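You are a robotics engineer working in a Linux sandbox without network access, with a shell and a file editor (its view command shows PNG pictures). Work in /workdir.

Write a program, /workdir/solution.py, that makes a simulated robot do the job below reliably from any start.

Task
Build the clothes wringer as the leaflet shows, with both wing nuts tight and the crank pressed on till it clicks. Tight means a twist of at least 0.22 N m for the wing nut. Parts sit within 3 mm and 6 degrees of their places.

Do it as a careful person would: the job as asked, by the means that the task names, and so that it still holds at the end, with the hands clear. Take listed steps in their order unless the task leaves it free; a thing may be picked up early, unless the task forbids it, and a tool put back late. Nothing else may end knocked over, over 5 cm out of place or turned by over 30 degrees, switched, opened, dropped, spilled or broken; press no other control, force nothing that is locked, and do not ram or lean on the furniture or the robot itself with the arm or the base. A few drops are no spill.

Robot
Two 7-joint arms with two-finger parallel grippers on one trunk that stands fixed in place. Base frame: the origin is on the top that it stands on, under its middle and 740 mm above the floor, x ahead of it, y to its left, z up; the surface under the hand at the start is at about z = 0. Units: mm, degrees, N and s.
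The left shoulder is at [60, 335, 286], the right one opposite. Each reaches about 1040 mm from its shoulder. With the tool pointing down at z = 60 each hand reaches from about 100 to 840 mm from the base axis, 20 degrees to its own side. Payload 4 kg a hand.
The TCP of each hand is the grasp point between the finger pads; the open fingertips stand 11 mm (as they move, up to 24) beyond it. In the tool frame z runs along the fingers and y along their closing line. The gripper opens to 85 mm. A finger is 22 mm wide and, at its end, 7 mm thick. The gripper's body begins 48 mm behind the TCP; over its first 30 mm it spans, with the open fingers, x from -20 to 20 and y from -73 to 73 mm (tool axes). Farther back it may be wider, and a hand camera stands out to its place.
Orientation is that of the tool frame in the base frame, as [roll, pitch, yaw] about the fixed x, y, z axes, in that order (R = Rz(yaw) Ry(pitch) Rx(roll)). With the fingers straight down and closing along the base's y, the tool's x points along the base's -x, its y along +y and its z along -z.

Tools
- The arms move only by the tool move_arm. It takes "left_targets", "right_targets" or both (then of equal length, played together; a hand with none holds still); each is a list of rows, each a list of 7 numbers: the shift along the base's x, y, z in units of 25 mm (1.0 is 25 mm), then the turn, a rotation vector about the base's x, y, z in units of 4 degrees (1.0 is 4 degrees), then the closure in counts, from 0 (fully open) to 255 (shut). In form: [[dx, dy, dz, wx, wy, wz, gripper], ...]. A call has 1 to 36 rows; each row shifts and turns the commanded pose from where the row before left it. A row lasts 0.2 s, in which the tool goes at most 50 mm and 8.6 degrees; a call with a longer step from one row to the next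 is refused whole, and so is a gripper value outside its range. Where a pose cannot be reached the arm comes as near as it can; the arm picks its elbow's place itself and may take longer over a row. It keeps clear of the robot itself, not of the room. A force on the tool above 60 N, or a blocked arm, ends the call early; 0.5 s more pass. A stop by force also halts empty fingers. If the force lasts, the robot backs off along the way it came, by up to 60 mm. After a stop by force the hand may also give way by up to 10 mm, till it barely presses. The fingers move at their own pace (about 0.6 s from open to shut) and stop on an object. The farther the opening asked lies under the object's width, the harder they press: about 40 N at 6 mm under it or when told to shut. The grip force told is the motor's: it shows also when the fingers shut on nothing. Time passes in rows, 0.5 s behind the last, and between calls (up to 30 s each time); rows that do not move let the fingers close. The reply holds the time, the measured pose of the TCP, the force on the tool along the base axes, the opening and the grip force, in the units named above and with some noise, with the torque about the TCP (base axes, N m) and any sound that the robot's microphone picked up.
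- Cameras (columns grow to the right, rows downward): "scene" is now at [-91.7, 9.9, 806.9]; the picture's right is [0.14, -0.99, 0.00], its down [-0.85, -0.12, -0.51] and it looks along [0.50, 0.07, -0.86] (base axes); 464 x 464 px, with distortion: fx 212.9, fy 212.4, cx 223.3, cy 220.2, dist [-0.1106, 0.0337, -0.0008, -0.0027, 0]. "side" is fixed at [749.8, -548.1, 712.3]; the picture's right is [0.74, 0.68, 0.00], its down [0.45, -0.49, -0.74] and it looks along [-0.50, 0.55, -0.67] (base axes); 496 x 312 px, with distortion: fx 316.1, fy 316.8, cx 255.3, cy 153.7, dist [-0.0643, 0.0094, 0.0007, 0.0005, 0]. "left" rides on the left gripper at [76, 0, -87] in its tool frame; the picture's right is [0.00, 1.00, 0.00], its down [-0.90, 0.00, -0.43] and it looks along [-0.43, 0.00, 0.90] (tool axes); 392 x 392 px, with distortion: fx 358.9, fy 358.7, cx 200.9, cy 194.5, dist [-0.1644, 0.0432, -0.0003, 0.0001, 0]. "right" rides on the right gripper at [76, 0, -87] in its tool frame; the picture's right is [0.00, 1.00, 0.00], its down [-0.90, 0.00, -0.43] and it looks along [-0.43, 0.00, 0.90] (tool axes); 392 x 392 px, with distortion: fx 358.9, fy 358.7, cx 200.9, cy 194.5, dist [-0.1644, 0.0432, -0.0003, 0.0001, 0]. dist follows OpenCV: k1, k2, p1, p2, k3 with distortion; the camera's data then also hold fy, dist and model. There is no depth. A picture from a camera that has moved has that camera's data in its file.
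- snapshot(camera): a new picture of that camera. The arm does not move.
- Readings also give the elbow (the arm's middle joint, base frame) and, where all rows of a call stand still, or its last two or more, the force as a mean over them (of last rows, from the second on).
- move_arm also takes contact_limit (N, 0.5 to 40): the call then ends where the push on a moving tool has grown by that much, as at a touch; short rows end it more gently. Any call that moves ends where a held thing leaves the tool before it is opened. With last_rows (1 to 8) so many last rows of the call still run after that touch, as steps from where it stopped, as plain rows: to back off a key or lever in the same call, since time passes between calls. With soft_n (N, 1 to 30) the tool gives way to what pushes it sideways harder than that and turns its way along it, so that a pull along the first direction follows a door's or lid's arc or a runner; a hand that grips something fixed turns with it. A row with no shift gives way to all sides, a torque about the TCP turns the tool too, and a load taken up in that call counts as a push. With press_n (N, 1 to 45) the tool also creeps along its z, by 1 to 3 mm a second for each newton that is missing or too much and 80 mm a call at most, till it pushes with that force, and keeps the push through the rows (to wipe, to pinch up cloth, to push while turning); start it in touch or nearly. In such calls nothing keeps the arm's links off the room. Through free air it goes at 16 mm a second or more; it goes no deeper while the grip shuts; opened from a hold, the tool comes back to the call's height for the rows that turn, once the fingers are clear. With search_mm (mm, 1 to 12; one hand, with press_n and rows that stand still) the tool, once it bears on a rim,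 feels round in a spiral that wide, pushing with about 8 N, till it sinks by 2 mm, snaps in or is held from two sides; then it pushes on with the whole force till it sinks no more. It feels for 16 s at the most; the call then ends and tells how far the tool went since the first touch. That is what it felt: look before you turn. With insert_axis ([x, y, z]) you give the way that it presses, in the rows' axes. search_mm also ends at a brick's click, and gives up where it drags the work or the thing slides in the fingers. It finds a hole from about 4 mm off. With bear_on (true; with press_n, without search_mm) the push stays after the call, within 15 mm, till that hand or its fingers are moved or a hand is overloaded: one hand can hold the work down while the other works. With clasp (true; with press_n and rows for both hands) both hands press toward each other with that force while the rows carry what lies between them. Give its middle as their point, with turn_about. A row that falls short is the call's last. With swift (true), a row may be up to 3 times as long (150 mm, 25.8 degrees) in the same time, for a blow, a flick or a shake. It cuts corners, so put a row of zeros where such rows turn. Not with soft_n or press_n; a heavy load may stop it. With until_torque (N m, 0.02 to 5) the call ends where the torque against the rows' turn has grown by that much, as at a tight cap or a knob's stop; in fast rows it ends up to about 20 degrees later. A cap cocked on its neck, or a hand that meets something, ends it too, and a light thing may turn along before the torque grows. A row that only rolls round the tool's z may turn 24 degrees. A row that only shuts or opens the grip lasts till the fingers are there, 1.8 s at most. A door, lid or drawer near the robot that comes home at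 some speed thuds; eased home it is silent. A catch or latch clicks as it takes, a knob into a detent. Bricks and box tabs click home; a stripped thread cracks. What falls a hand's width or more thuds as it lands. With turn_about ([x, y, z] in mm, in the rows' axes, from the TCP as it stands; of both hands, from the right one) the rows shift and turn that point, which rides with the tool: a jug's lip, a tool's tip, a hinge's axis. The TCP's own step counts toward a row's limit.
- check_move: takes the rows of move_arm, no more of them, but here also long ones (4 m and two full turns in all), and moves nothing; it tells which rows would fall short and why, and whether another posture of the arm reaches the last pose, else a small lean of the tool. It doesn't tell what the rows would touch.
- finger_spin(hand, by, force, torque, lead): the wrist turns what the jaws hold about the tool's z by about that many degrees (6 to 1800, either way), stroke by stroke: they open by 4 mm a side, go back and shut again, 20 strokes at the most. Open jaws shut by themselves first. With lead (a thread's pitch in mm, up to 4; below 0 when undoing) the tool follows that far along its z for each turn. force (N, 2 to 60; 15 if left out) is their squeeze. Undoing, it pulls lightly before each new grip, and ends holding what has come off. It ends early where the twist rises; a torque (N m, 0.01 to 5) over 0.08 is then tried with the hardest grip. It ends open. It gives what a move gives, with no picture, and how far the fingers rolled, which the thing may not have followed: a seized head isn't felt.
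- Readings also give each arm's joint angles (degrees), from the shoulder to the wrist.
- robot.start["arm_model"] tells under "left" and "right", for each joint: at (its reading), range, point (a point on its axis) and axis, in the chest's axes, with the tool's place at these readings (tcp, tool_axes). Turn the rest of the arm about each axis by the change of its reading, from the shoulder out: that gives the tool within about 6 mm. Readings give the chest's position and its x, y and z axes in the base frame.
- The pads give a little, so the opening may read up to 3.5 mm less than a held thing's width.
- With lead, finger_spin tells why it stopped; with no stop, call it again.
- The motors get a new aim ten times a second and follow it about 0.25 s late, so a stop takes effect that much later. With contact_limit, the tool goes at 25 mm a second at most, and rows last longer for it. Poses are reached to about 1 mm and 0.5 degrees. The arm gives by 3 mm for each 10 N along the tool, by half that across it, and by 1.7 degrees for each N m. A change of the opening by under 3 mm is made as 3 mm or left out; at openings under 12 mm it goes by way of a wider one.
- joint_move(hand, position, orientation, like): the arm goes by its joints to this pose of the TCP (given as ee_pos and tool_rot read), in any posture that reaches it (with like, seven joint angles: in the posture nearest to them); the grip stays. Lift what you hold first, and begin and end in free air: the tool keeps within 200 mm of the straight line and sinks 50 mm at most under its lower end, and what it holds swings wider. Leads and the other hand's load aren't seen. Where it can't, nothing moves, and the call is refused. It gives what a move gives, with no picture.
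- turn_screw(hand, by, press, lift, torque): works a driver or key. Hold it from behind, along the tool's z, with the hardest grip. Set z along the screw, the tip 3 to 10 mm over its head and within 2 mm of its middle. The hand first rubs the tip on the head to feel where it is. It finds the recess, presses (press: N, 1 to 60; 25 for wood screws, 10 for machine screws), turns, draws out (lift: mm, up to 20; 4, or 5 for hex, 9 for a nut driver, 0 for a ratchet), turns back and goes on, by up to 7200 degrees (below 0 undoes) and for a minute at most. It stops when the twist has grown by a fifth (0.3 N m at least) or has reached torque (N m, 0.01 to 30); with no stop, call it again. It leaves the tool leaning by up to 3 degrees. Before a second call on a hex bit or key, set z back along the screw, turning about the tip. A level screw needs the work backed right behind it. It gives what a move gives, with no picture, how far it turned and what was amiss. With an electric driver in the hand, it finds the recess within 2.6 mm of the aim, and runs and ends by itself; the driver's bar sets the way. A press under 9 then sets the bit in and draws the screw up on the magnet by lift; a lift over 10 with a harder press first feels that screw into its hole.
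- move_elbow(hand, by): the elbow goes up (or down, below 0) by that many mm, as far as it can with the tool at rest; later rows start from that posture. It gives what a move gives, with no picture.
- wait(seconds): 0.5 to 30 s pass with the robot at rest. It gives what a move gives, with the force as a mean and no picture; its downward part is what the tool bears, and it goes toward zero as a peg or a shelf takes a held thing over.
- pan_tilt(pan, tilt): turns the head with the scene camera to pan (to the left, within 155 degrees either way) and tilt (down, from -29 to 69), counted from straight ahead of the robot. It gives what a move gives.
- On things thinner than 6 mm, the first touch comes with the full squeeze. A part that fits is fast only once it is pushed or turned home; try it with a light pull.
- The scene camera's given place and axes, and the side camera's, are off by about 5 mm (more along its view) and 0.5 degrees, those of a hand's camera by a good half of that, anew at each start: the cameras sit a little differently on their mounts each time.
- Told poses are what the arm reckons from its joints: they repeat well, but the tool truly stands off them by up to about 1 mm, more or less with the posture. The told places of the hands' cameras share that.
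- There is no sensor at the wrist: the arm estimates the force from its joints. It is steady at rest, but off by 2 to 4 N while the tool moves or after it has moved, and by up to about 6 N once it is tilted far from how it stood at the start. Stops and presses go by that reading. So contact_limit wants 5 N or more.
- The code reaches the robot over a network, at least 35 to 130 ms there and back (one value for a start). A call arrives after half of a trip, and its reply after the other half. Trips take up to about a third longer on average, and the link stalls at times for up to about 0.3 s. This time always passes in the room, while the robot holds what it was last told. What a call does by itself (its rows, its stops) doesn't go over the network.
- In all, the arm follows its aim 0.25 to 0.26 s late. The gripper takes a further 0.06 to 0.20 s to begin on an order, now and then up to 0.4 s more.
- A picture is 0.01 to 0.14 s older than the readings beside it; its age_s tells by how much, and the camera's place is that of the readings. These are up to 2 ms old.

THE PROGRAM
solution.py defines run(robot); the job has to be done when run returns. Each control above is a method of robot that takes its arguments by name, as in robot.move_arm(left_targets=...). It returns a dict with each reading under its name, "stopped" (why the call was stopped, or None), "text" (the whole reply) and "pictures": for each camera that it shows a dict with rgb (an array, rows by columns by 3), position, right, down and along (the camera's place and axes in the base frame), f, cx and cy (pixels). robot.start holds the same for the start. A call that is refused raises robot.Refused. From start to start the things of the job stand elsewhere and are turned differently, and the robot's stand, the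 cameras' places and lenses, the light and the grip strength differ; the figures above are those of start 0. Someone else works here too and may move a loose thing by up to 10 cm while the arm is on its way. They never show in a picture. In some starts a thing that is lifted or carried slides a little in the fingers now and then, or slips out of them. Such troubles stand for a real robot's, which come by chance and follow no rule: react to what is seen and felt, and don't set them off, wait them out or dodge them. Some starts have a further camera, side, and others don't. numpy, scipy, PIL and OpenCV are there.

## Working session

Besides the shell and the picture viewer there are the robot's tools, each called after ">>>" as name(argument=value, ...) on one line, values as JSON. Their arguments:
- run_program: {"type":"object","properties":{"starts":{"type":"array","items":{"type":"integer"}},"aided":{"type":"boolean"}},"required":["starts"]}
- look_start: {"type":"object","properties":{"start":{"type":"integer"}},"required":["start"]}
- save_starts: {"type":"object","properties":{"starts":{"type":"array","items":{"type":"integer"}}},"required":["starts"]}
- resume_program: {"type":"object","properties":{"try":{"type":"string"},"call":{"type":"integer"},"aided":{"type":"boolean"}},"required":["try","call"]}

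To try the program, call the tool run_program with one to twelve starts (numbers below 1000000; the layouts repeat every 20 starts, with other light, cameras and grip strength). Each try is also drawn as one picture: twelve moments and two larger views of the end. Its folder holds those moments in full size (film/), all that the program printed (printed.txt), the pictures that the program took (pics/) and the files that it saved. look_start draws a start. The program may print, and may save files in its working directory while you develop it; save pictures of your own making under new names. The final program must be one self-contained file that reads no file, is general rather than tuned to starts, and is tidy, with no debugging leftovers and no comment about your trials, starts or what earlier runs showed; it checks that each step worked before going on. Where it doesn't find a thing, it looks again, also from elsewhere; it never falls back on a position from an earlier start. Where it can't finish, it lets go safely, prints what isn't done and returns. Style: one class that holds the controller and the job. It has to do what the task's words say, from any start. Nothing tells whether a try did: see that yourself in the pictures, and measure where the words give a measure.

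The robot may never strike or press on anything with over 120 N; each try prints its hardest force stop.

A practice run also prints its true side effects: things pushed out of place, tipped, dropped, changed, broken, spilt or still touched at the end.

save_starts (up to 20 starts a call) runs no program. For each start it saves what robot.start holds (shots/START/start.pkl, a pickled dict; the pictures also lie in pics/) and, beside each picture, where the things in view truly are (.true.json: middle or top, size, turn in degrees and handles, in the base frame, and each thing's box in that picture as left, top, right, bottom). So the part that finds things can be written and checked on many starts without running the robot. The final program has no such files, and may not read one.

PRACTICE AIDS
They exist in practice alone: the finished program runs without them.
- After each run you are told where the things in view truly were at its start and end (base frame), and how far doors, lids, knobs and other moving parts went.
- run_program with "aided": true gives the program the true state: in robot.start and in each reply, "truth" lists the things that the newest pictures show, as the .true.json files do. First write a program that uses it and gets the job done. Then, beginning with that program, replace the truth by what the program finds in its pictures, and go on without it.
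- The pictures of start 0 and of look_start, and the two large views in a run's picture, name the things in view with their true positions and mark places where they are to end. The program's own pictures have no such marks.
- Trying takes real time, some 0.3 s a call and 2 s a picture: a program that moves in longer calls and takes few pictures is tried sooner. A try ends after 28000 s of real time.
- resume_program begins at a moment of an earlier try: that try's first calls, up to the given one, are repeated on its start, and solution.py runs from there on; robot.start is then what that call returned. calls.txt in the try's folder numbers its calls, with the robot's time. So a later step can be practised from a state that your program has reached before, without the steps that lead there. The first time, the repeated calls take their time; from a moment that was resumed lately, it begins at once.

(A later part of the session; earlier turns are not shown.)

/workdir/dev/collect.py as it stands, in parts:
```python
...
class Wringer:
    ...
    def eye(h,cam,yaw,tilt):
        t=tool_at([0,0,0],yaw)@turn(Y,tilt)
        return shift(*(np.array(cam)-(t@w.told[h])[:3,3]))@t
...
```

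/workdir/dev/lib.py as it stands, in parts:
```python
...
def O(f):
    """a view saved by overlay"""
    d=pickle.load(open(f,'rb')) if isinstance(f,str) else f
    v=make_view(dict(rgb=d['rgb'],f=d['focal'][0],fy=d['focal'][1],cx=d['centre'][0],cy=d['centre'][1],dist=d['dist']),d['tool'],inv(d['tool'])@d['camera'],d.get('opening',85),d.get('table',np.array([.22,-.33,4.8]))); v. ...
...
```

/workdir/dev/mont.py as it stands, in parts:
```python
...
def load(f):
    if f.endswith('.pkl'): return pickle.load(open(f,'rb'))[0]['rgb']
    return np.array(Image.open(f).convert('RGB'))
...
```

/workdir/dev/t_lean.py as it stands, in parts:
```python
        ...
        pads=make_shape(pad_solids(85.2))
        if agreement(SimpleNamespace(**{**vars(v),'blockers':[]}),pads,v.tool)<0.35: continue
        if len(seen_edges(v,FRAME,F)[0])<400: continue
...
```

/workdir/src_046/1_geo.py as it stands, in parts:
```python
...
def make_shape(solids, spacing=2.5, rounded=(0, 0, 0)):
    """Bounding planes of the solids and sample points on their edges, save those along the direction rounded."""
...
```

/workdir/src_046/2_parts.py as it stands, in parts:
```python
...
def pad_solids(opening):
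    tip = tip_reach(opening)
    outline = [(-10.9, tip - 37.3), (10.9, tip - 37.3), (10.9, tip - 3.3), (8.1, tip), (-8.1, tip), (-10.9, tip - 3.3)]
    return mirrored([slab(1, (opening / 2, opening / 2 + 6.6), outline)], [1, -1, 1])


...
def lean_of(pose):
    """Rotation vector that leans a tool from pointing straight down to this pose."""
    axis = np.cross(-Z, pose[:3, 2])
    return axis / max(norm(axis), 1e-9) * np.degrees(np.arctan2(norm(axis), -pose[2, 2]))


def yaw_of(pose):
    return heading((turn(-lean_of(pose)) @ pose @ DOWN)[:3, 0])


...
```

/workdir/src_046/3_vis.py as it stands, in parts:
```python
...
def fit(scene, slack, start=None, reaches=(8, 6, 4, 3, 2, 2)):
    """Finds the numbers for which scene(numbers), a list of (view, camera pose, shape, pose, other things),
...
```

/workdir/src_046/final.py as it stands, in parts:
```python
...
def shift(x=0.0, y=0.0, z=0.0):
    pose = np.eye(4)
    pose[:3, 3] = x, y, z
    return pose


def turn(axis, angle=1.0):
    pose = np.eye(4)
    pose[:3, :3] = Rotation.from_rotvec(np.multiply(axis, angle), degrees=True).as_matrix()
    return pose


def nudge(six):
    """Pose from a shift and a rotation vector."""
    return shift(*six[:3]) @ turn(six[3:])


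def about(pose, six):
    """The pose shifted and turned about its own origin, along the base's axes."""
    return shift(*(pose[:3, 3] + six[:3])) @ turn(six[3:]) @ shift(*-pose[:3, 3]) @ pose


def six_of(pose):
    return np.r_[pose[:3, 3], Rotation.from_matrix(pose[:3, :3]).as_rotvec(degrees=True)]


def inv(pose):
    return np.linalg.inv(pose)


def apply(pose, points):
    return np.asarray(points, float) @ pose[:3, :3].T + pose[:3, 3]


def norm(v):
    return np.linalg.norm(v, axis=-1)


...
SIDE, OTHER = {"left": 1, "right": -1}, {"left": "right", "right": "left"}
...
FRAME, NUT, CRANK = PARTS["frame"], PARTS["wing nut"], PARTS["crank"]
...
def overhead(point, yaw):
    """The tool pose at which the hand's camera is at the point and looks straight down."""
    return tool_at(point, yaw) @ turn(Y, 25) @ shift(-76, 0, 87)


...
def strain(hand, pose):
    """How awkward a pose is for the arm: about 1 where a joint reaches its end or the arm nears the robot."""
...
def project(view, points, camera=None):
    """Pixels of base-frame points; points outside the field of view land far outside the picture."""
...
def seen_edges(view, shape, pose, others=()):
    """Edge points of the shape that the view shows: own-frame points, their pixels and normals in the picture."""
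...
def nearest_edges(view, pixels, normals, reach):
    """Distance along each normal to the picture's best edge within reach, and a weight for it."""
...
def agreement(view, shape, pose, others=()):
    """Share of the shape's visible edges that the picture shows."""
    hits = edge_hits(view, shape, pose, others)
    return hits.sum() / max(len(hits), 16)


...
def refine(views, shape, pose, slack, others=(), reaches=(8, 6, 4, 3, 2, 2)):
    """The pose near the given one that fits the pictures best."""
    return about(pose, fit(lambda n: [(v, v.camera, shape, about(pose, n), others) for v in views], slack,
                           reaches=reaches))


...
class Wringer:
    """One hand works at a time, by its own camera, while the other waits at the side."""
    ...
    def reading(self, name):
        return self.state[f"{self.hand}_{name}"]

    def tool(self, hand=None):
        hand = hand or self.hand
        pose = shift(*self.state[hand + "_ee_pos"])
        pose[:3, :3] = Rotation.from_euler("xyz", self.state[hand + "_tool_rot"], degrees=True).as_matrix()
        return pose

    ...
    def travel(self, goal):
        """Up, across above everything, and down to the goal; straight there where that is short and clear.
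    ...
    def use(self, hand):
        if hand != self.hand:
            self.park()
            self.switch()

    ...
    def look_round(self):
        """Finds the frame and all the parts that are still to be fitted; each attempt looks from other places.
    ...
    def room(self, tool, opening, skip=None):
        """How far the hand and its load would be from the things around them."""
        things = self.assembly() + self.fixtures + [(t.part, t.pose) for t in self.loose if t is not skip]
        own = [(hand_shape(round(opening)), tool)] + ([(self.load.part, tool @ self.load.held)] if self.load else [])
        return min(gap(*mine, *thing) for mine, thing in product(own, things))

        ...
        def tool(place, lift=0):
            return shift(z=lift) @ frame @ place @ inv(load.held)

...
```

```bash
cd /workdir; cat ex.sh; cat src/0_dev.py; cat src/exp9.py src/exp12.py; ls runs/044* | head -30; ls runs/035_start200 | head -40; python3 -c "
import pickle,glob
f=sorted(glob.glob('/workdir/shots/*/start.pkl'))[0]; s=pickle.load(open(f,'rb')); print(s.keys()); print(s['arm_model'])"
```

```text
#!/bin/bash
# experiment build: ex.sh state.pkl expN.py
cd /workdir; ./mk.sh "$1"; cat src/$2 >> solution.py; python3 -c "import solution"
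import pickle as _pk, time as _t, os as _os
np.set_printoptions(precision=2, suppress=True, linewidth=200)
def log(*a):
    with open('log.txt', 'a') as f: f.write(' '.join(' '.join(map(str,a)).split()).replace('[ ','[')+'\n')
class Spy:
    """numbers the calls, logs them and keeps the truth"""
    def __init__(s, r, n=0):
        s.r = r; s.start = r.start; s.Refused = r.Refused; s.n = n; s.truth = r.start.get('truth'); s.t0=_t.time(); s.quiet=False; s.seen={}; s.fuse=None
    def __getattr__(s, name):
        def f(**k):
            s.n += 1
            if name == 'move_arm' and s.fuse is not None and _W.load and 'contact_limit' not in k:
                rows = k[_W.hand + '_targets']
                if s.fuse < len(rows):
                    del rows[s.fuse + 4:]
                    for r in rows[s.fuse:]: r[6] = max(r[6] - 50, 0)
                    rows.append([0] * 6 + [rows[-1][6]]); del rows[36:]; s.fuse = None; s.seen = {}; log('INJECTED DROP')
                else: s.fuse -= len(rows)
            try: o = getattr(s.r, name)(**k)
            except s.Refused as e: s.n -= 1; log('REFUSED', name, e); raise
            if name == 'snapshot':
                s.truth = o.get('truth'); s.pic = o['pictures'][k['camera']]
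                for t in s.truth or []: s.seen[t['name'], tuple(np.round(np.array(t['centre'])/15))] = t
                log(f'#{s.n} snap', k['camera'])
            elif name == 'check_move': log(f'#{s.n} check', o['text'])
            else:
                h = k.get('hand') or ('left' if 'left_targets' in k else 'right')
                opt = {a: b for a, b in k.items() if 'targets' not in a and a != 'hand' and name != 'joint_move'}
                extra = [l for l in o['text'].split('\n') if l and not l.startswith(('time','left_','right_','chest','head','left joints','right joints','stopped')) and name!='move_elbow']
                log(f"#{s.n} t{o['time']:.0f}/{_t.time()-s.t0:.0f} {name if name!='move_arm' else len(k[h+'_targets'])} {h[0]}", opt or '', np.array(o[h+'_ee_pos']), np.array(o[h+'_tool_rot']), 'F', np.array(o.get(h+'_mean force', o[h+'_contact_force'])), 'T', np.array(o[h+'_torque']), 'o', o[h+'_opening'], o[h+'_grip_force'], 'j', np.round(o[h+'_joint angles']).astype(int), (o['stopped'] or '')[:110], extra or '')
            return o
        return f
def overlay(view, items, tag, others=(), scale=2):
    im = cv2.resize(view.rgb.clip(0, 255).astype(np.uint8), None, fx=scale, fy=scale, interpolation=cv2.INTER_CUBIC)
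    for i, (shape, pose) in enumerate(items):
        for q in seen_edges(view, shape, pose, items[:i] + items[i+1:] + list(others))[1]:
            cv2.circle(im, tuple(int(round(x)) for x in (q + 0.5) * scale - 0.5), 1, (0, 255, 255) if i else (255, 0, 255), -1)
    cv2.imwrite(tag + '.jpg', im[::-1, ::-1, ::-1])
    _pk.dump(dict(rgb=view.rgb.astype(np.uint8), tool=view.tool, camera=view.camera, focal=view.focal, centre=view.centre, dist=view.dist, poses=[p for _, p in items],
                  opening=_W.reading('opening'), table=tint(255*cv2.GaussianBlur(view.rgb/255,(0,0),0.7))[9,9]-view.tint[9,9], truth=_W.robot.truth, frame=_W.frames.get(_W.hand), nbuilt=len(_W.built), hand=_W.hand), open(tag + '.pkl', 'wb'))
def overlays(views, name, pose, tag, near):
    tag = f'o{_W.robot.n:03d}_{tag}'; ims = []
    for view in views:
        im = cv2.resize(view.rgb.clip(0, 255).astype(np.uint8), None, fx=1.5, fy=1.5, interpolation=cv2.INTER_CUBIC)
        for q in seen_edges(view, PARTS[name], pose, _W.assembly())[1]: im[tuple(np.round((q[::-1] + 0.5) * 1.5 - 0.5).astype(int))] = (255, 0, 255)
        ims.append(im[::-1, ::-1, ::-1])
    cv2.imwrite(tag + '.jpg', np.hstack(ims))
    _pk.dump(dict(views=[dict(rgb=v.rgb.astype(np.uint8), tool=v.tool, camera=v.camera, focal=v.focal, centre=v.centre, dist=v.dist, opening=_W.reading('opening'), table=_W.table[_W.hand], poses=[]) for v in views],
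                  name=name, pose=pose, near=near, truth=_W.robot.truth, frame=_W.frames[_W.hand], nbuilt=len(_W.built), fixtures=[p for _, p in _W.fixtures[len(ROBOT):]]), open(tag + '.mv', 'wb'))
def keep(w, tag):
    d = {k: v for k, v in vars(w).items() if k not in ('robot', 'state', 'todo', 'built', 'loose', 'fixtures', 'latest')}
    d['done'] = len(w.built); d['leaflet'] = [p for _, p in w.fixtures[len(ROBOT):]]
    d['latest'] = {h: SimpleNamespace(rgb=np.zeros(v.rgb.shape, np.uint8), focal=v.focal, centre=v.centre, dist=v.dist) for h, v in w.latest.items()}
    d['loose'] = [(t.name, t.pose, t.odd) for t in w.loose]
    _pk.dump(d, open(f'state_{w.robot.n}.pkl', 'wb')); log('==== KEEP', tag, w.robot.n)
def restore(w, path):
    d = _pk.load(open(path, 'rb')); n = d.pop('done')
    w.todo = STEPS[n:]; w.built = [(s.part, s.seat) for s in STEPS[:n]]; w.fixtures = ROBOT + [(LEAFLET, p) for p in d.pop('leaflet')]
    w.loose = [make_thing(*t) for t in d.pop('loose')]
    w.clicked = False; vars(w).update(d); w.robot.n = int(path.split('_')[-1][:-4])
def truly(w, name, pose):
    ts = [t for t in (w.robot.truth or []) if t['name'].replace('wringer ', '') in ([name] if name else PARTS) and (name or 'frame' not in t['name'])]
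    if not ts: return ''
    t = min(ts, key=lambda t: norm((true_pose(t) - pose)[:3, 3]))
    return f"TRUE {t['centre']} y{t['yaw']} t{t['tilt']} d{pose[:3, :3].T @ (true_pose(t) - pose)[:3, 3]}"
def dev_run(robot):
    global _W
    import traceback
    robot = Spy(robot)
    if RESUME:
        w = _W = Wringer.__new__(Wringer); w.robot = robot; restore(w, RESUME)
        w.state = robot.r.wait(seconds=0.5); robot.n += 1
    else: w = _W = Wringer(robot)
    try: w.build()
    except Exception: log(traceback.format_exc()); print(traceback.format_exc())
    log('END', w.state['time'])
def true_pose(t):
    n = t['name']; P = shift(*t['centre']) @ turn(Z, t['yaw'])
    if n == 'wringer frame': return P @ shift(z=-101)
    if n == 'drip pan': return P @ shift(z=-11)
    if 'block' in n: return P
    if n == 'crank roller': return P @ turn(Z, 90) @ shift(x=-18)
    if n == 'top roller': return P @ turn(Z, 90)
    if n == 'leaf spring': return P @ shift(z=-9)
    if n == 'top bar': return P @ shift(z=-8)
    if n == 'wing nut': return P @ turn(X, t['tilt']) @ shift(z=-11.5)
    if n == 'wringer crank': return P @ turn(Z, -90) @ turn(X, 90) @ shift(-35, 0, 24)
    return P

def run(robot):
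    global _W
    robot = Spy(robot); w = _W = Wringer(robot)
    w.hand = 'right'; w.aim = w.tool(); w.move(tool_at([330, -300, 420], -90))
    for k, (yaw, opening) in enumerate([(180, 8), (180, 85), (90, 8), (90, 85)]):
        w.hand = 'left'; w.aim = w.tool(); w.grip(opening)
        if opening == 8:
            w.move(tool_at([400, 30, 300], yaw, [-45, 0, 0])); w.raise_elbow()
        left = w.tool()
        w.hand = 'right'; w.aim = w.tool(); w.closure = 0
        spot = apply(left, [0, 0, -60])
        w.move(shift(*spot) @ turn(X, 45) @ overhead(260 * Z, -90))
        v = w.look()
        _pk.dump(dict(rgb=v.rgb.astype(np.uint8), tool=v.tool, camera=v.camera, focal=v.focal, centre=v.centre, dist=v.dist, poses=[left], o=w.state['left_opening']), open(f'h{k}.pkl', 'wb'))
        w.move(tool_at([330, -300, 420], -90))


def _build(self):
    self.aim = self.tool(); step = STEPS[-1]
    self.told = {h: inv(self.tool(h)) @ camera_of(self.robot.r.snapshot(camera=h)["pictures"][h]) for h in SIDE}
    def holding(a):
        seat = self.frames[self.hand] @ step.seat
        return shift(*apply(seat @ turn(X, a), HANDLE) - seat[:3, 3]) @ seat @ HANDLE_HOLD.tool
    for push in (None, -11, 11):
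        if push:
            self.grip(50); self.travel(backed(holding(0), 25)); self.move(holding(0), 2.5, contact_limit=9); self.grip(22)
            self.drag([holding(push), holding(push)]); self.let_go(); log('TROUBLE pushed on purpose', push)
        try: self.hang_crank(step); log('HUNG')
        except RuntimeError as e: log('TROUBLE', e)
        for _ in range(2): self.state = self.robot.wait(seconds=30)
        log('HUNG a minute later:'); self.see_at_seat(step, self.observe(CRANK, self.frames[self.hand] @ step.seat))
Wringer.build = _build
_run = run
def run(robot):
    _run(robot)
    raise SystemError('practice build: not to be kept')
calls.txt
film
film.png
log.txt
o1000_seated.jpg
o1000_seated.mv
o1014_seated.jpg
o1014_seated.mv
o1036_seated.jpg
o1036_seated.mv
o1059_seated.jpg
o1059_seated.mv
o1082_seated.jpg
o1082_seated.mv
o1096_seated.jpg
o1096_seated.mv
o913_seated.jpg
o913_seated.mv
o941_seated.jpg
o941_seated.mv
o955_seated.jpg
o955_seated.mv
o977_seated.jpg
o977_seated.mv
pics
printed.txt
solution.py
calls.txt
film
film.png
log.txt
o057_survey0.jpg
o057_survey0.pkl
o057_survey1.jpg
o057_survey1.pkl
o057_survey2.jpg
o057_survey2.pkl
o057_survey3.jpg
o057_survey3.pkl
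o057_survey4.jpg
o057_survey4.pkl
o063_inspect.jpg
o063_inspect.mv
o069_near.jpg
o069_near.pkl
o073_near.jpg
o073_near.pkl
o076_held.jpg
o076_held.pkl
o084_aim.jpg
o084_aim.pkl
o088_aim.jpg
o088_aim.pkl
o100_seated.jpg
o100_seated.mv
o118_inspect.jpg
o118_inspect.mv
o126_near.jpg
o126_near.pkl
o130_near.jpg
o130_near.pkl
o133_held.jpg
o133_held.pkl
o141_aim.jpg
o141_aim.pkl
o144_aim.jpg
o144_aim.pkl
dict_keys(['stopped', 'text', 'time', 'left_ee_pos', 'left_tool_rot', 'left_contact_force', 'left_torque', 'left_opening', 'left_grip_force', 'left_joint angles', 'left_elbow', 'right_ee_pos', 'right_tool_rot', 'right_contact_force', 'right_torque', 'right_opening', 'right_grip_force', 'right_joint angles', 'right_elbow', 'chest position', 'chest axes', 'head pan, tilt', 'pictures', 'arm_model'])
{'left': {'at': [-1.68, 16.06, -34.86, 83.93, 9.16, 82.87, 146.75], 'range': [[-175.0, 175.0], [-126.0, 126.0], [-175.0, 175.0], [2.0, 145.0], [-175.0, 175.0], [-117.0, 117.0], [-175.0, 175.0]], 'point': [[60.0, 330.0, -128.3], [59.8, 335.4, 0.0], [117.8, 343.5, 202.2], [172.6, 339.8, 405.4], [342.2, 221.1, 380.6], [430.0, 163.3, 367.4], [429.9, 163.1, 200.0]], 'axis': [[0.0, 0.0, -1.0], [-0.0294, 0.9996, 0.0], [0.2765, 0.0081, 0.961], [0.525, 0.8363, -0.1581], [0.8297, -0.5443, -0.124], [0.5485, 0.8362, -0.0001], [0.0, -0.0002, -1.0]], 'slides': [False, False, False, False, False, False, False], 'tcp': [429.9, 163.1, 57.9], 'tool_axes': [[-1.0, 0.0003, 0.0], [0.0003, 1.0, -0.0002], [0.0, -0.0002, -1.0]]}, 'right': {'at': [16.55, 9.8, -24.04, 86.86, 4.07, 84.18, 139.2], 'range': [[-175.0, 175.0], [-126.0, 126.0], [-175.0, 175.0], [2.0, 145.0], [-175.0, 175.0], [-117.0, 117.0], [-175.0, 175.0]], 'point': [[60.0, -330.0, -128.3], [61.5, -335.2, 0.0], [97.7, -331.1, 207.3], [127.9, -316.0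, 415.1], [281.0, -176.0, 394.5], [360.8, -107.2, 383.7], [360.9, -107.2, 216.3]], 'axis': [[0.0, 0.0, 1.0], [-0.2848, 0.9586, 0.0], [-0.1631, -0.0485, -0.9854], [-0.6449, 0.7611, 0.0693], [-0.7544, -0.6485, 0.1012], [-0.652, 0.7582, -0.0013], [-0.0011, 0.0008, 1.0]], 'slides': [False, False, False, False, False, False, False], 'tcp': [361.0, -107.3, 74.2], 'tool_axes': [[-1.0, 0.0019, -0.0011], [0.0019, 1.0, -0.0008], [0.0011, -0.0008, -1.0]]}}
```

```bash
cd /workdir; cat > src/exp13.py <<'E'


def _build(self):
    data = []
    look = self.look
    def recording():
        v = look()
        data.append(dict(hand=self.hand, rgb=v.rgb.astype(np.uint8), tool=v.tool, camera=v.camera, focal=v.focal, centre=v.centre, dist=v.dist, poses=[],
                         joints=self.reading("joint angles"), truth=self.robot.truth, table=self.table[self.hand], chest=self.state["chest position"], axes=self.state["chest axes"]))
        return v
    self.look = recording
    self.use("left"); self.look_round()
    for hand in (self.hand, OTHER[self.hand]):
        self.use(hand)
        middle = apply(self.frames[hand], [0, 0, 60])
        for slant, yaw in [((0, 0), 90), ((24, 0), 90), ((-24, 0), 90), ((0, 24), 90), ((0, -24), 90), ((0, 0), 180), ((0, 20), 180), ((0, -20), 180), ((20, 0), 180), ((0, 0), 270), ((20, 0), 270), ((-20, 0), 270), ((0, 0), 135), ((0, 0), 45)]:
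            goal = shift(*middle) @ turn((*slant, 0)) @ overhead(330 * Z, yaw * SIDE[hand])
            if strain(hand, goal) < 1 and self.room(goal, 85) > 20:
                with suppress(RuntimeError):
                    self.travel(goal); self.look()
    _pk.dump(dict(data=data, model=self.robot.start["arm_model"], frames=self.frames, mount=self.mount, told=self.told), open('kin.pkl', 'wb'))
Wringer.build = _build
_run = run
def run(robot):
    _run(robot)
    raise SystemError('practice build: not to be kept')
E
./ex.sh "" exp13.py
```

```text
(no output)
```

>>> run_program(starts=[510,509], aided=true)

```text
start 510: the program crashed; ended at 212 s after 136 calls; force stops 0; side effects: none; picture: runs/047_start510/film.png
truly, at the start (base frame, mm): wringer frame middle [324.0, -6.0, 101.0], turned -89.0 degrees; drip pan middle [280.0, 193.0, 15.0], turned 0.0 degrees; bearing block middle [190.0, -311.0, 15.0], turned -90.0 degrees; pressure block middle [314.0, -312.0, 18.0], turned -90.0 degrees; bearing block middle [252.0, -311.0, 15.0], turned -90.0 degrees; pressure block middle [390.0, -333.0, 18.0], turned 14.0 degrees; crank roller middle [280.0, 341.0, 24.0], turned -90.0 degrees; top roller middle [265.0, 271.0, 24.0], turned -90.0 degrees; leaf spring middle [282.0, -376.0, 13.0], turned 0.0 degrees; top bar middle [282.0, -458.0, 12.0], turned 0.0 degrees; wing nut middle [181.0, 47.0, 16.0], turned 1.0 degrees; wing nut middle [147.0, -32.0, 13.0], turned 178.0 degrees; wringer crank middle [185.0, -122.0, 17.0], turned 1.0 degrees; wringer leaflet middle [535.0, -320.0, 133.0], turned -90.0 degrees; wringer tray middle [282.0, -392.0, 7.0], turned -90.0 degrees
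truly, at the end (base frame, mm): wringer frame middle [324.0, -6.0, 101.0], turned -89.0 degrees; drip pan middle [280.0, 193.0, 15.0], turned 0.0 degrees; bearing block middle [190.0, -311.0, 15.0], turned -90.0 degrees; pressure block middle [314.0, -312.0, 18.0], turned -90.0 degrees; bearing block middle [252.0, -311.0, 15.0], turned -90.0 degrees; pressure block middle [390.0, -333.0, 18.0], turned 14.0 degrees; crank roller middle [280.0, 341.0, 24.0], turned -90.0 degrees; top roller middle [265.0, 271.0, 24.0], turned -90.0 degrees; leaf spring middle [282.0, -376.0, 13.0], turned 0.0 degrees; top bar middle [282.0, -458.0, 12.0], turned 0.0 degrees; wing nut middle [181.0, 47.0, 16.0], turned 1.0 degrees; wing nut middle [147.0, -32.0, 13.0], turned 178.0 degrees; wringer crank middle [185.0, -122.0, 17.0], turned 1.0 degrees; crank tray middle [182.0, -53.0, 8.0], turned -89.0 degrees; wringer leaflet middle [535.0, -320.0, 133.0], turned -90.0 degrees; roller tray middle [280.0, 265.0, 7.0], turned -90.0 degrees
Traceback (most recent call last):
  File "solution.py", line 1830, in run
    raise SystemError('practice build: not to be kept')
SystemError: practice build: not to be kept

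start 509: the program crashed; ended at 221 s after 136 calls; force stops 0; side effects: none; picture: runs/047_start509/film.png
truly, at the start (base frame, mm): wringer frame middle [319.0, -60.0, 101.0], turned -80.0 degrees; drip pan middle [280.0, 193.0, 15.0], turned 0.0 degrees; bearing block middle [187.0, -305.0, 15.0], turned -90.0 degrees; pressure block middle [320.0, -296.0, 18.0], turned 89.0 degrees; bearing block middle [249.0, -305.0, 15.0], turned -90.0 degrees; pressure block middle [391.0, -325.0, 18.0], turned -2.0 degrees; crank roller middle [280.0, 341.0, 24.0], turned -90.0 degrees; top roller middle [265.0, 271.0, 24.0], turned -90.0 degrees; leaf spring middle [280.0, -369.0, 13.0], turned 0.0 degrees; top bar middle [280.0, -451.0, 12.0], turned 0.0 degrees; wing nut middle [177.0, 60.0, 16.0], turned 0.0 degrees; wing nut middle [144.0, -47.0, 13.0], turned 177.0 degrees; wringer crank middle [178.0, -109.0, 17.0], turned 0.0 degrees; wringer leaflet middle [541.0, -304.0, 133.0], turned -91.0 degrees; wringer tray middle [280.0, -385.0, 7.0], turned -90.0 degrees
truly, at the end (base frame, mm): wringer frame middle [319.0, -60.0, 101.0], turned -80.0 degrees; drip pan middle [280.0, 193.0, 15.0], turned 0.0 degrees; bearing block middle [187.0, -305.0, 15.0], turned -90.0 degrees; pressure block middle [320.0, -296.0, 18.0], turned 89.0 degrees; bearing block middle [249.0, -305.0, 15.0], turned -90.0 degrees; pressure block middle [391.0, -325.0, 18.0], turned -2.0 degrees; crank roller middle [280.0, 341.0, 24.0], turned -90.0 degrees; top roller middle [265.0, 271.0, 24.0], turned -90.0 degrees; leaf spring middle [280.0, -369.0, 13.0], turned 0.0 degrees; top bar middle [280.0, -451.0, 12.0], turned 0.0 degrees; wing nut middle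 [177.0, 60.0, 16.0], turned 0.0 degrees; wing nut middle [144.0, -47.0, 13.0], turned 177.0 degrees; wringer crank middle [178.0, -109.0, 17.0], turned 0.0 degrees; crank tray middle [177.0, -40.0, 8.0], turned -90.0 degrees; wringer leaflet middle [541.0, -304.0, 133.0], turned -91.0 degrees; wringer tray middle [280.0, -385.0, 7.0], turned -90.0 degrees
Traceback (most recent call last):
  File "solution.py", line 1830, in run
    raise SystemError('practice build: not to be kept')
SystemError: practice build: not to be kept
```

```bash
cd /workdir; cp src_046/final.py solution.py; cat > dev/t_kin.py <<'E'
exec(open('/workdir/dev/lib.py').read())
from scipy.optimize import least_squares
np.set_printoptions(suppress=True,precision=2,linewidth=220)
def fk(model,q,chest):
    T=np.eye(4); axes=[]
    for p,a,q0,qi in zip(model['point'],model['axis'],model['at'],q):
        axes.append((apply(T,p)+chest,T[:3,:3]@a))
        T=T@shift(*p)@turn(np.array(a)/norm(np.array(a)),qi-q0)@shift(*-np.array(p))
    return axes, apply(T,model['tcp'])+chest
for run in sys.argv[1:]:
  K=pickle.load(open(f'runs/{run}/kin.pkl','rb'))
  for h in SIDE:
    ds=[d for d in K['data'] if d['hand']==h]; F=K['frames'][h]; M=K['mount'][h]
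    vs=[];marks=[];ax=[]
    for d in ds:
        v=O({**d,'camera':d['tool']@M})
        if len(seen_edges(v,FRAME,F)[0])<500: continue
        G=refine([v],FRAME,F,[5,5,5,1,1,1.5],(),reaches=(16,12,8,6,4,3,2,2))
        if agreement(v,FRAME,G)<0.6: continue
        pts,px,nn=seen_edges(v,FRAME,G,()); off,w=nearest_edges(v,px,nn,2); k=w>0.3
        marks.append((pts[k],(px+off[:,None]*nn)[k],nn[k])); vs.append(v)
        a,t=fk(K['model'][h],d['joints'],np.array(d['chest'])); ax.append(a)
    def err(a,dq):
        E=np.eye(4)
        for (p,w),q in zip(a,dq): E=E@shift(*p)@turn(w,q)@shift(*-p)
        return E
    def res(n):
        return [((project(v,apply(about(F,n[6:12]),pts),err(a,n[12:19])@v.tool@M@nudge(n[:6]))-fo)*nn).sum(1) for v,a,(pts,fo,nn) in zip(vs,ax,marks)]
    print(run,h,len(vs),'mount',six_of(inv(K['told'][h])@M),'frame',six_of(F)[[0,1,5]]); print('    as is',np.array([np.sqrt((r**2).mean()) for r in res(np.zeros(19))]).round(1))
    for name,free in (('mount+xyyaw',[0,1,2,3,4,5,6,7,11]),('+z',[0,1,2,3,4,5,6,7,8,11]),('+tilt',list(range(12))),('+joints',[0,1,2,3,4,5,6,7,11,13,14,15,16,17]),('+joints+z',[0,1,2,3,4,5,6,7,8,11,13,14,15,16,17])):
        def full(x):
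            n=np.zeros(19); n[free]=x; return n
        s=least_squares(lambda x:np.concatenate(res(full(x))),np.zeros(len(free)),loss='soft_l1')
        n=full(s.x); print('  ',name,'mount',n[:6],'frame',n[6:12],'dq',n[12:]); print('         ',np.array([np.sqrt((r**2).mean()) for r in res(n)]).round(1))
E
OMP_NUM_THREADS=1 python3 dev/t_kin.py 047_start510 047_start509
```

```text
047_start510 left 16 mount [-1.49  2.35  2.28  0.15  0.15 -0.01] frame [325.07  -5.8   90.73]
    as is [1.6 0.7 0.8 0.6 1.1 0.6 2.4 1.7 1.1 1.5 1.  1.3 1.  0.7 1.  0.8]
   mount+xyyaw mount [ 0.02 -1.29  0.11 -0.15 -0.05 -0.22] frame [-0.23 -0.03  0.    0.    0.    0.14] dq [0. 0. 0. 0. 0. 0. 0.]
          [1.1 1.  0.8 0.7 0.8 0.9 1.7 1.3 1.1 0.8 0.8 1.1 0.9 0.7 0.8 0.7]
   +z mount [ 0.05 -1.26  1.02 -0.12 -0.05 -0.23] frame [-0.24 -0.07 -1.44  0.    0.    0.15] dq [0. 0. 0. 0. 0. 0. 0.]
          [1.  0.9 0.8 0.6 0.8 0.8 1.6 1.3 1.1 0.8 0.9 0.9 0.8 0.6 0.9 0.7]
   +tilt mount [ 0.33 -1.13  1.01 -0.09 -0.11 -0.21] frame [-0.03  0.14 -1.42  0.12 -0.12  0.12] dq [0. 0. 0. 0. 0. 0. 0.]
          [1.  0.9 0.8 0.6 0.8 0.8 1.6 1.3 1.1 0.8 0.9 0.9 0.8 0.6 0.9 0.7]
   +joints mount [ 0.7  -0.87  0.11 -0.09 -0.12  0.05] frame [-1.73 -0.4   0.    0.    0.   -0.01] dq [ 0.   -0.06 -0.01  0.   -0.18  0.11  0.  ]
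          [0.8 0.6 0.8 0.6 0.7 0.6 0.7 0.9 0.8 0.7 0.8 0.7 0.7 0.6 0.8 0.7]
   +joints+z mount [ 0.73 -0.88  0.21 -0.08 -0.13  0.06] frame [-1.72 -0.41 -0.27  0.    0.   -0.01] dq [ 0.   -0.04 -0.01  0.01 -0.18  0.09  0.  ]
          [0.8 0.6 0.8 0.6 0.7 0.6 0.7 0.9 0.8 0.7 0.9 0.7 0.7 0.6 0.8 0.7]
047_start510 right 17 mount [-2.81  0.91  2.15  0.24  0.03 -0.37] frame [322.6   -7.09  90.43]
    as is [2.7 1.7 0.7 0.8 1.  1.7 3.8 0.8 2.3 1.6 3.4 1.3 1.5 1.5 1.4 1.4 1.5]
   mount+xyyaw mount [-0.05  0.74 -0.73 -0.12  0.04 -0.26] frame [0.22 0.19 0.   0.   0.   0.27] dq [0. 0. 0. 0. 0. 0. 0.]
          [2.  1.2 1.2 1.5 1.  1.1 3.  0.8 1.5 1.2 1.8 1.4 1.3 1.1 1.1 0.8 1. ]
   +z mount [-0.07  0.72 -3.23 -0.2   0.05 -0.25] frame [ 0.25 -0.07  3.72  0.    0.    0.26] dq [0. 0. 0. 0. 0. 0. 0.]
          [1.7 1.2 0.8 1.  0.9 1.  2.6 0.8 1.1 1.1 1.5 1.2 1.5 1.1 1.1 0.9 1. ]
   +tilt mount [ 0.65  0.11 -3.23 -0.32 -0.09 -0.18] frame [-0.4  -0.14  3.72 -0.03  0.37  0.17] dq [0. 0. 0. 0. 0. 0. 0.]
          [1.6 1.2 0.8 0.9 0.7 1.  2.6 0.8 1.1 1.1 1.4 1.1 1.5 0.8 0.8 0.8 0.9]
   +joints mount [ 0.63 -0.64 -0.59 -0.27 -0.1  -0.17] frame [0.71 1.64 0.   0.   0.   0.4 ] dq [ 0.   -0.19 -0.19  0.41  0.12 -0.62  0.  ]
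          [0.8 0.7 0.6 0.9 0.7 0.8 0.8 0.7 0.9 0.8 0.7 1.  0.8 0.8 0.8 0.7 0.8]
   +joints+z mount [ 0.73 -0.64 -1.08 -0.3  -0.11 -0.14] frame [0.8  1.66 1.24 0.   0.   0.38] dq [ 0.   -0.24 -0.2   0.36  0.13 -0.56  0.  ]
          [0.8 0.7 0.6 0.8 0.7 0.8 0.9 0.6 0.8 0.8 0.7 0.9 0.8 0.8 0.8 0.7 0.8]
047_start509 left 14 mount [ 1.43  0.69  2.53 -0.06 -0.12 -0.07] frame [319.27 -60.14  99.6 ]
    as is [0.7 0.7 0.8 0.8 0.7 0.8 0.8 1.  0.7 0.8 0.7 0.9 0.7 0.6]
   mount+xyyaw mount [-0.42  0.08  0.1   0.04  0.04  0.05] frame [ 0.16  0.25  0.    0.    0.   -0.05] dq [0. 0. 0. 0. 0. 0. 0.]
          [0.7 0.8 0.8 0.7 0.7 0.7 0.8 0.8 0.7 0.8 0.7 0.7 0.7 0.6]
   +z mount [-0.42  0.08  0.13  0.04  0.04  0.05] frame [ 0.16  0.25 -0.06  0.    0.   -0.05] dq [0. 0. 0. 0. 0. 0. 0.]
          [0.7 0.8 0.8 0.7 0.7 0.7 0.8 0.8 0.7 0.8 0.7 0.7 0.7 0.6]
   +tilt mount [-0.49  0.16  0.13  0.05  0.06  0.05] frame [ 0.15  0.13 -0.06 -0.07  0.01 -0.05] dq [0. 0. 0. 0. 0. 0. 0.]
          [0.7 0.8 0.7 0.7 0.7 0.7 0.8 0.8 0.7 0.8 0.7 0.7 0.7 0.6]
   +joints mount [-0.42  0.05  0.03  0.03  0.05  0.05] frame [0.83 0.32 0.   0.   0.   0.01] dq [ 0.    0.07  0.06 -0.09  0.    0.05  0.  ]
          [0.7 0.7 0.8 0.7 0.7 0.7 0.8 0.8 0.7 0.8 0.8 0.7 0.7 0.6]
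   +joints+z mount [-0.38  0.03  0.21  0.04  0.04  0.06] frame [ 0.9   0.34 -0.49  0.    0.    0.02] dq [ 0.    0.1   0.08 -0.09  0.    0.03  0.  ]
          [0.7 0.7 0.7 0.7 0.7 0.7 0.8 0.8 0.7 0.8 0.8 0.7 0.7 0.6]
047_start509 right 16 mount [ 2.31  1.06 -9.77 -0.08  0.36  0.08] frame [319.8  -59.83  99.57]
    as is [0.8 0.8 0.8 0.7 0.8 1.7 0.8 1.2 0.7 0.8 1.1 0.7 0.9 0.8 0.6 0.8]
   mount+xyyaw mount [-0.74 -0.09 -0.19  0.01  0.11  0.28] frame [-0.06 -0.15  0.    0.    0.   -0.25] dq [0. 0. 0. 0. 0. 0. 0.]
          [0.7 0.9 0.8 0.7 0.7 1.5 0.8 1.  0.8 0.7 1.1 0.7 0.8 0.7 0.7 0.7]
   +z mount [-0.74 -0.09  0.3   0.03  0.11  0.26] frame [-0.06 -0.1  -0.75  0.    0.   -0.23] dq [0. 0. 0. 0. 0. 0. 0.]
          [0.7 0.8 0.8 0.7 0.7 1.4 0.8 1.  0.8 0.7 1.1 0.8 0.8 0.7 0.7 0.7]
   +tilt mount [-0.89  0.02  0.31  0.05  0.14  0.23] frame [ 0.08 -0.12 -0.76 -0.01 -0.08 -0.19] dq [0. 0. 0. 0. 0. 0. 0.]
          [0.7 0.8 0.8 0.7 0.7 1.4 0.8 1.  0.8 0.7 1.1 0.8 0.7 0.7 0.7 0.7]
   +joints mount [-1.11  0.18 -0.28  0.04  0.16 -0.02] frame [-0.7 -0.8  0.   0.   0.  -0.1] dq [ 0.   -0.07  0.1   0.04 -0.08  0.11  0.  ]
          [0.7 0.8 0.8 0.7 0.7 0.7 0.7 0.8 0.7 0.6 1.1 0.7 0.7 0.7 0.6 0.7]
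   +joints+z mount [-1.06  0.17 -0.43  0.03  0.16 -0.02] frame [-0.74 -0.71  0.45  0.    0.   -0.08] dq [ 0.   -0.09  0.08  0.01 -0.08  0.14  0.  ]
          [0.7 0.8 0.8 0.7 0.7 0.7 0.7 0.8 0.7 0.6 1.1 0.7 0.7 0.8 0.6 0.7]
```

```bash
cd /workdir; cat > dev/t_kin2.py <<'E'
exec(open('/workdir/dev/lib.py').read())
np.set_printoptions(suppress=True,precision=2,linewidth=220)
def swung(arm,angles):
    pose=np.eye(4)
    for point,axis,angle in zip(arm['point'],arm['axis'],np.subtract(angles,arm['at'])):
        pose=pose@shift(*point)@turn(axis,angle)@shift(*np.negative(point))
    return pose
run=sys.argv[1]
K=pickle.load(open(f'runs/{run}/kin.pkl','rb'))
for h in SIDE:
    ds=[d for d in K['data'] if d['hand']==h]; F=K['frames'][h]; M=K['mount'][h]; told=K['told'][h]; arm=K['model'][h]
    vs=[]
    for d in ds:
        v=O({**d,'camera':d['tool']@M}); v.angles=np.array(d['joints']); v.chest=shift(*d['chest']); vs.append(v)
    n0=2 if h=='left' else 3
    for i,v in enumerate(vs):
        if len(sys.argv)>2: print(i,v.tool[:3,3].round(),round(yaw_of(v.tool)),lean_of(v.tool)[:2].round(),(v.camera[:2,2]*57).round(),v.angles.round())
    def tool(v,dq): return v.chest@swung(arm,v.angles+dq)@inv(v.chest@swung(arm,v.angles))@v.tool
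    marks=[]
    for v in vs:
        G=refine([v],FRAME,F,[5,5,5,1,1,1.5],(),reaches=(16,12,8,6,4,3,2,2)); pts=seen_edges(v,FRAME,G,())[0]
        marks.append((pts,project(v,apply(G,pts))) if len(pts)>400 and agreement(v,FRAME,G)>0.6 else None)
    def errs(mount,pose,dq): return np.array([norm(project(v,apply(pose,m[0]),tool(v,dq)@mount)-m[1]).mean() for v,m in zip(vs,marks) if m])
    e=errs(M,F,np.zeros(7)); print(run,h,'as is',e.mean().round(2),e.max().round(2))
    pads=make_shape(pad_solids(85.2))
    def cal(ids,slack):
        views=[vs[i] for i in ids]; bare=[SimpleNamespace(**{**vars(v),'blockers':[]}) for v in vs[n0:n0+3]]
        def un(n): return told@nudge(n[3:9]),about(F,[*n[:2],0,0,0,n[2]]),np.r_[0,n[9:],0]
        def sc(n):
            m,p,dq=un(n)
            return [(v,tool(v,dq)@m,FRAME,p,()) for v in views]+[(v,v.tool@m,pads,v.tool,()) for v in bare]
        t=time.time(); n=fit(sc,[6,6,3,2,2.5,3.5,.2,.2,.2]+[slack]*5,reaches=(20,16,12,8,6,4,3,2,2)); e=errs(*un(n))
        print('   ',ids,slack,'err',e.mean().round(2),e.max().round(2),'mount',n[3:9],'dq',n[9:],'frame',six_of(un(n)[1])[[0,1,5]],round(time.time()-t,1),flush=True)
    base=[n0,n0+1,n0+2]; k=n0+3
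    cal(base,0.15)
    cal(base+[k,k+1,k+2],0.15)
    cal(base+list(range(k,k+5)),0.15)
    cal(base+list(range(k,k+5)),0.3)
    cal(base+list(range(k+1,k+5)),0.15)
    cal(base+list(range(k,len(vs))),0.15)
E
(OMP_NUM_THREADS=1 python3 dev/t_kin2.py 047_start510 v > /tmp/l0.txt 2>&1 &  OMP_NUM_THREADS=1 python3 dev/t_kin2.py 047_start509 > /tmp/l1.txt 2>&1; wait); cat /tmp/l0.txt /tmp/l1.txt
```

```text
0 [330. 433. 329.] 90 [-25.  -0.] [-0.  0.] [-25.   8.  18. 100. -20.  91. 136.]
1 [330. 233. 329.] 90 [-25.   0.] [-0.  0.] [ -7.  -4.   0. 112. -25.  77. 104.]
2 [323. -50. 301.] 90 [0. 0.] [-0. 25.] [ 44.  23. -18.  80.   7.  78.  29.]
3 [368.  -4. 301.] 180 [0. 0.] [-25.  -0.] [ 48.  21.   1.  82.  -1.  78. -46.]
4 [323.  40. 300.] -90 [0. 0.] [ -0. -24.] [  59.   12.   15.   94.   -3.   74. -134.]
5 [325.  27. 279.] 90 [-25.  -0.] [-0.  1.] [ 31.   5.  -2. 112. -26.  51.  72.]
6 [325. -65. 273.] 90 [-1. -0.] [ 0. 24.] [59. 24.  4. 83. -2. 73. 36.]
7 [325. 113. 246.] 90 [-49.  -0.] [ -0. -23.] [-10.  11.  -8. 132. -59.  59. 135.]
8 [414.  27. 259.] 95 [-26.  22.] [-23.   0.] [ 22.  30.   4.  84. -34.  81.  76.]
9 [236.  28. 260.] 85 [-26. -22.] [23.  0.] [ 27. -12. -34. 135.   3.  21.  30.]
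10 [291.  -5. 279.] 180 [  0. -25.] [-1. -0.] [ 38.  14. -42. 106.  38.  64. -96.]
11 [369.  -5. 277.] 180 [-0. -5.] [-20.  -0.] [ 23.  24. -40.  88.  20.  72. -65.]
12 [292. -80. 265.] 175 [ 19. -26.] [-0. 20.] [ 61.  36. -31.  78.  43.  92. -92.]
13 [324. -39. 279.] -90 [25.  0.] [ 0. -0.] [  56.   38.  -13.   63.   18.  103. -157.]
14 [324.  38. 276.] -90 [ 5. -0.] [  0. -20.] [  39.   17.  -15.   93.    8.   75. -146.]
15 [301.  18. 279.] 135 [-18. -18.] [-0.  0.] [ 26.  -1. -28. 119.   6.  38. -13.]
16 [348.  17. 278.] 45 [-18.  18.] [0. 0.] [ 13.  23. -24.  91. -16.  73. 105.]
047_start510 left as is 1.25 3.27
    [2, 3, 4] 0.15 err 0.87 2.11 mount [-1.37  2.39  2.27  0.17  0.09 -0.  ] dq [ 0.03  0.01 -0.03 -0.2   0.02] frame [323.8   -6.83  90.76] 0.4
    [2, 3, 4, 5, 6, 7] 0.15 err 0.43 0.75 mount [-1.44  2.45  2.27  0.21  0.13 -0.01] dq [ 0.    0.02 -0.05 -0.16  0.14] frame [323.76  -6.05  90.79] 0.7
    [2, 3, 4, 5, 6, 7, 8, 9] 0.15 err 0.4 0.63 mount [-1.39  2.45  2.26  0.23  0.12  0.01] dq [-0.05  0.03  0.01 -0.18  0.12] frame [323.6   -5.81  90.77] 0.9
    [2, 3, 4, 5, 6, 7, 8, 9] 0.3 err 0.4 0.67 mount [-1.4   2.45  2.26  0.23  0.12  0.01] dq [-0.07  0.09  0.02 -0.18  0.12] frame [323.88  -5.55  90.83] 0.9
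    [2, 3, 4, 6, 7, 8, 9] 0.15 err 0.4 0.63 mount [-1.42  2.47  2.26  0.23  0.12  0.  ] dq [-0.05  0.04  0.01 -0.18  0.12] frame [323.62  -5.81  90.78] 0.8
    [2, 3, 4, 5, 6, 7, 8, 9, 10, 11, 12, 13, 14, 15, 16] 0.15 err 0.36 0.69 mount [-1.2   2.2   2.15  0.17  0.09  0.07] dq [-0.03  0.01  0.   -0.18  0.13] frame [323.32  -5.83  90.71] 1.7
0 [ 329. -431.  329.] -90 [25.  0.] [-0. -0.] [-23.   8.  21. 100. -20.  91. 137.]
1 [ 329. -231.  329.] -90 [25. -0.] [ 0. -0.] [ -4.  -4.   2. 112. -25.  76. 104.]
2 [329. -32. 328.] -90 [25. -0.] [ 0. -0.] [ 14.   3. -18. 105. -23.  60.  67.]
3 [323.  40. 299.] -90 [-0.  1.] [ -0. -24.] [ 42.  22. -18.  82.   7.  78.  30.]
4 [368.  -3. 301.] 180 [ 0. -0.] [-24.   0.] [ 47.  20.   1.  84.  -0.  76. -46.]
5 [324. -48. 301.] 90 [-0. -0.] [-0. 24.] [  58.   12.   14.   95.   -3.   74. -133.]
6 [322. -39. 279.] -90 [25. -0.] [ 0. -0.] [ 50.   4.  20. 114. -28.  53.  75.]
7 [ 322. -124.  247.] -90 [49. -0.] [ 0. 23.] [ 15.  10.  25. 134. -60.  66. 140.]
8 [322.  53. 273.] -90 [ 1. -0.] [  0. -23.] [ 73.  23.  27.  86. -11.  73.  45.]
9 [411. -38. 261.] -95 [26. 22.] [-23.   0.] [ 34.  31.  24.  86. -41.  87.  84.]
10 [233. -38. 260.] -85 [ 26. -22.] [23. -0.] [ 40. -12. -23. 136.   8.  22.  25.]
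11 [290.  -6. 279.] -180 [  0. -25.] [-1.  0.] [ 34.  12. -46. 108.  37.  64. -96.]
12 [367.  -7. 277.] 180 [ 0. -5.] [-20.   0.] [ 18.  24. -45.  90.  22.  72. -67.]
13 [289. -81. 266.] 176 [ 19. -25.] [-0. 19.] [  8. -14. -37. 133.  -8.  28. -45.]
14 [323.  25. 279.] 90 [-25.   0.] [-0.  0.] [  50.   38.  -23.   66.   22.  102. -161.]
15 [323. -51. 277.] 90 [-5. -0.] [ 0. 20.] [  30.   16.  -26.   95.   10.   74. -148.]
16 [298. -28. 279.] -135 [ 18. -18.] [-0. -0.] [ 17.  -3. -35. 120.   3.  38.  -9.]
17 [345. -30. 279.] -45 [18. 18.] [ 0. -0.] [  7.  23. -31.  93. -14.  72. 104.]
047_start510 right as is 2.42 6.4
    [3, 4, 5] 0.15 err 1.24 2.5 mount [-2.86  0.72  2.22  0.14  0.05 -0.39] dq [ 0.02  0.   -0.04  0.09 -0.23] frame [324.62  -5.91  90.45] 0.4
    [3, 4, 5, 6, 7, 8] 0.15 err 0.74 1.63 mount [-2.71  0.67  2.14  0.09  0.   -0.34] dq [-0.03 -0.13  0.07  0.18 -0.39] frame [324.63  -5.28  90.6 ] 0.7
    [3, 4, 5, 6, 7, 8, 9, 10] 0.15 err 0.48 1.34 mount [-2.53  0.65  1.8   0.05 -0.04 -0.27] dq [-0.16 -0.13  0.33  0.11 -0.54] frame [323.57  -5.48  90.47] 0.9
    [3, 4, 5, 6, 7, 8, 9, 10] 0.3 err 0.46 1.38 mount [-2.56  0.61  1.86  0.05 -0.03 -0.3 ] dq [-0.22 -0.14  0.41  0.1  -0.61] frame [323.5   -5.42  90.47] 0.9
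    [3, 4, 5, 7, 8, 9, 10] 0.15 err 0.48 1.29 mount [-2.56  0.65  1.81  0.06 -0.02 -0.28] dq [-0.16 -0.13  0.33  0.11 -0.55] frame [323.6   -5.47  90.51] 0.8
    [3, 4, 5, 6, 7, 8, 9, 10, 11, 12, 13, 14, 15, 16, 17] 0.15 err 0.45 1.45 mount [-2.41  0.58  1.78  0.03 -0.04 -0.22] dq [-0.16 -0.21  0.33  0.11 -0.56] frame [323.25  -5.14  90.51] 1.6
047_start509 left as is 0.46 0.84
    [2, 3, 4] 0.15 err 0.47 0.93 mount [ 1.46  0.69  2.54 -0.06 -0.13 -0.07] dq [ 0.02  0.02 -0.04 -0.02 -0.  ] frame [319.48 -60.39  99.62] 0.4
    [2, 3, 4, 5, 6, 7] 0.15 err 0.45 1.49 mount [ 1.4   0.75  2.53 -0.02 -0.12 -0.08] dq [ 0.    0.07 -0.03 -0.02  0.06] frame [319.56 -59.69  99.68] 0.7
    [2, 3, 4, 5, 6, 7, 8, 9] 0.15 err 0.38 1.01 mount [ 1.42  0.72  2.52 -0.03 -0.13 -0.09] dq [ 0.07  0.04 -0.1   0.01  0.06] frame [319.79 -59.87  99.66] 0.9
    [2, 3, 4, 5, 6, 7, 8, 9] 0.3 err 0.38 1.02 mount [ 1.41  0.73  2.51 -0.03 -0.13 -0.09] dq [ 0.07  0.05 -0.11  0.01  0.07] frame [319.9  -59.81  99.67] 0.9
    [2, 3, 4, 6, 7, 8, 9] 0.15 err 0.37 0.94 mount [ 1.41  0.72  2.54 -0.03 -0.13 -0.1 ] dq [ 0.06  0.01 -0.09  0.01  0.05] frame [319.57 -60.04  99.63] 0.8
    [2, 3, 4, 5, 6, 7, 8, 9, 10, 11, 12, 13, 14, 15] 0.15 err 0.36 0.9 mount [ 1.49  0.74  2.53 -0.03 -0.16 -0.05] dq [ 0.07  0.   -0.08  0.    0.05] frame [319.56 -60.07  99.59] 1.5
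047_start509 right as is 0.74 2.51
    [3, 4, 5] 0.15 err 0.67 1.78 mount [ 2.3   1.16 -9.74 -0.02  0.36  0.08] dq [-0.08  0.02 -0.03 -0.12  0.14] frame [318.8  -59.87  99.51] 0.4
    [3, 4, 5, 6, 7, 8] 0.15 err 0.47 1.88 mount [ 2.22  1.14 -9.74 -0.03  0.37  0.02] dq [-0.16  0.07  0.04 -0.08  0.1 ] frame [319.32 -60.23  99.53] 0.7
    [3, 4, 5, 6, 7, 8, 9, 10] 0.15 err 0.46 1.86 mount [ 2.2   1.12 -9.74 -0.04  0.37  0.01] dq [-0.15  0.1   0.06 -0.08  0.09] frame [319.41 -60.41  99.5 ] 0.9
    [3, 4, 5, 6, 7, 8, 9, 10] 0.3 err 0.47 1.88 mount [ 2.21  1.12 -9.73 -0.04  0.37  0.01] dq [-0.18  0.15  0.08 -0.09  0.07] frame [319.58 -60.61  99.45] 0.9
    [3, 4, 5, 7, 8, 9, 10] 0.15 err 0.47 1.83 mount [ 2.24  1.13 -9.75 -0.03  0.37  0.04] dq [-0.12  0.06  0.02 -0.08  0.11] frame [319.22 -60.19  99.53] 0.8
    [3, 4, 5, 6, 7, 8, 9, 10, 11, 12, 13, 14, 15, 16, 17] 0.15 err 0.43 1.79 mount [ 2.04  1.07 -9.82 -0.07  0.39 -0.05] dq [-0.11  0.11  0.05 -0.07  0.12] frame [319.21 -60.73  99.57] 1.6
```

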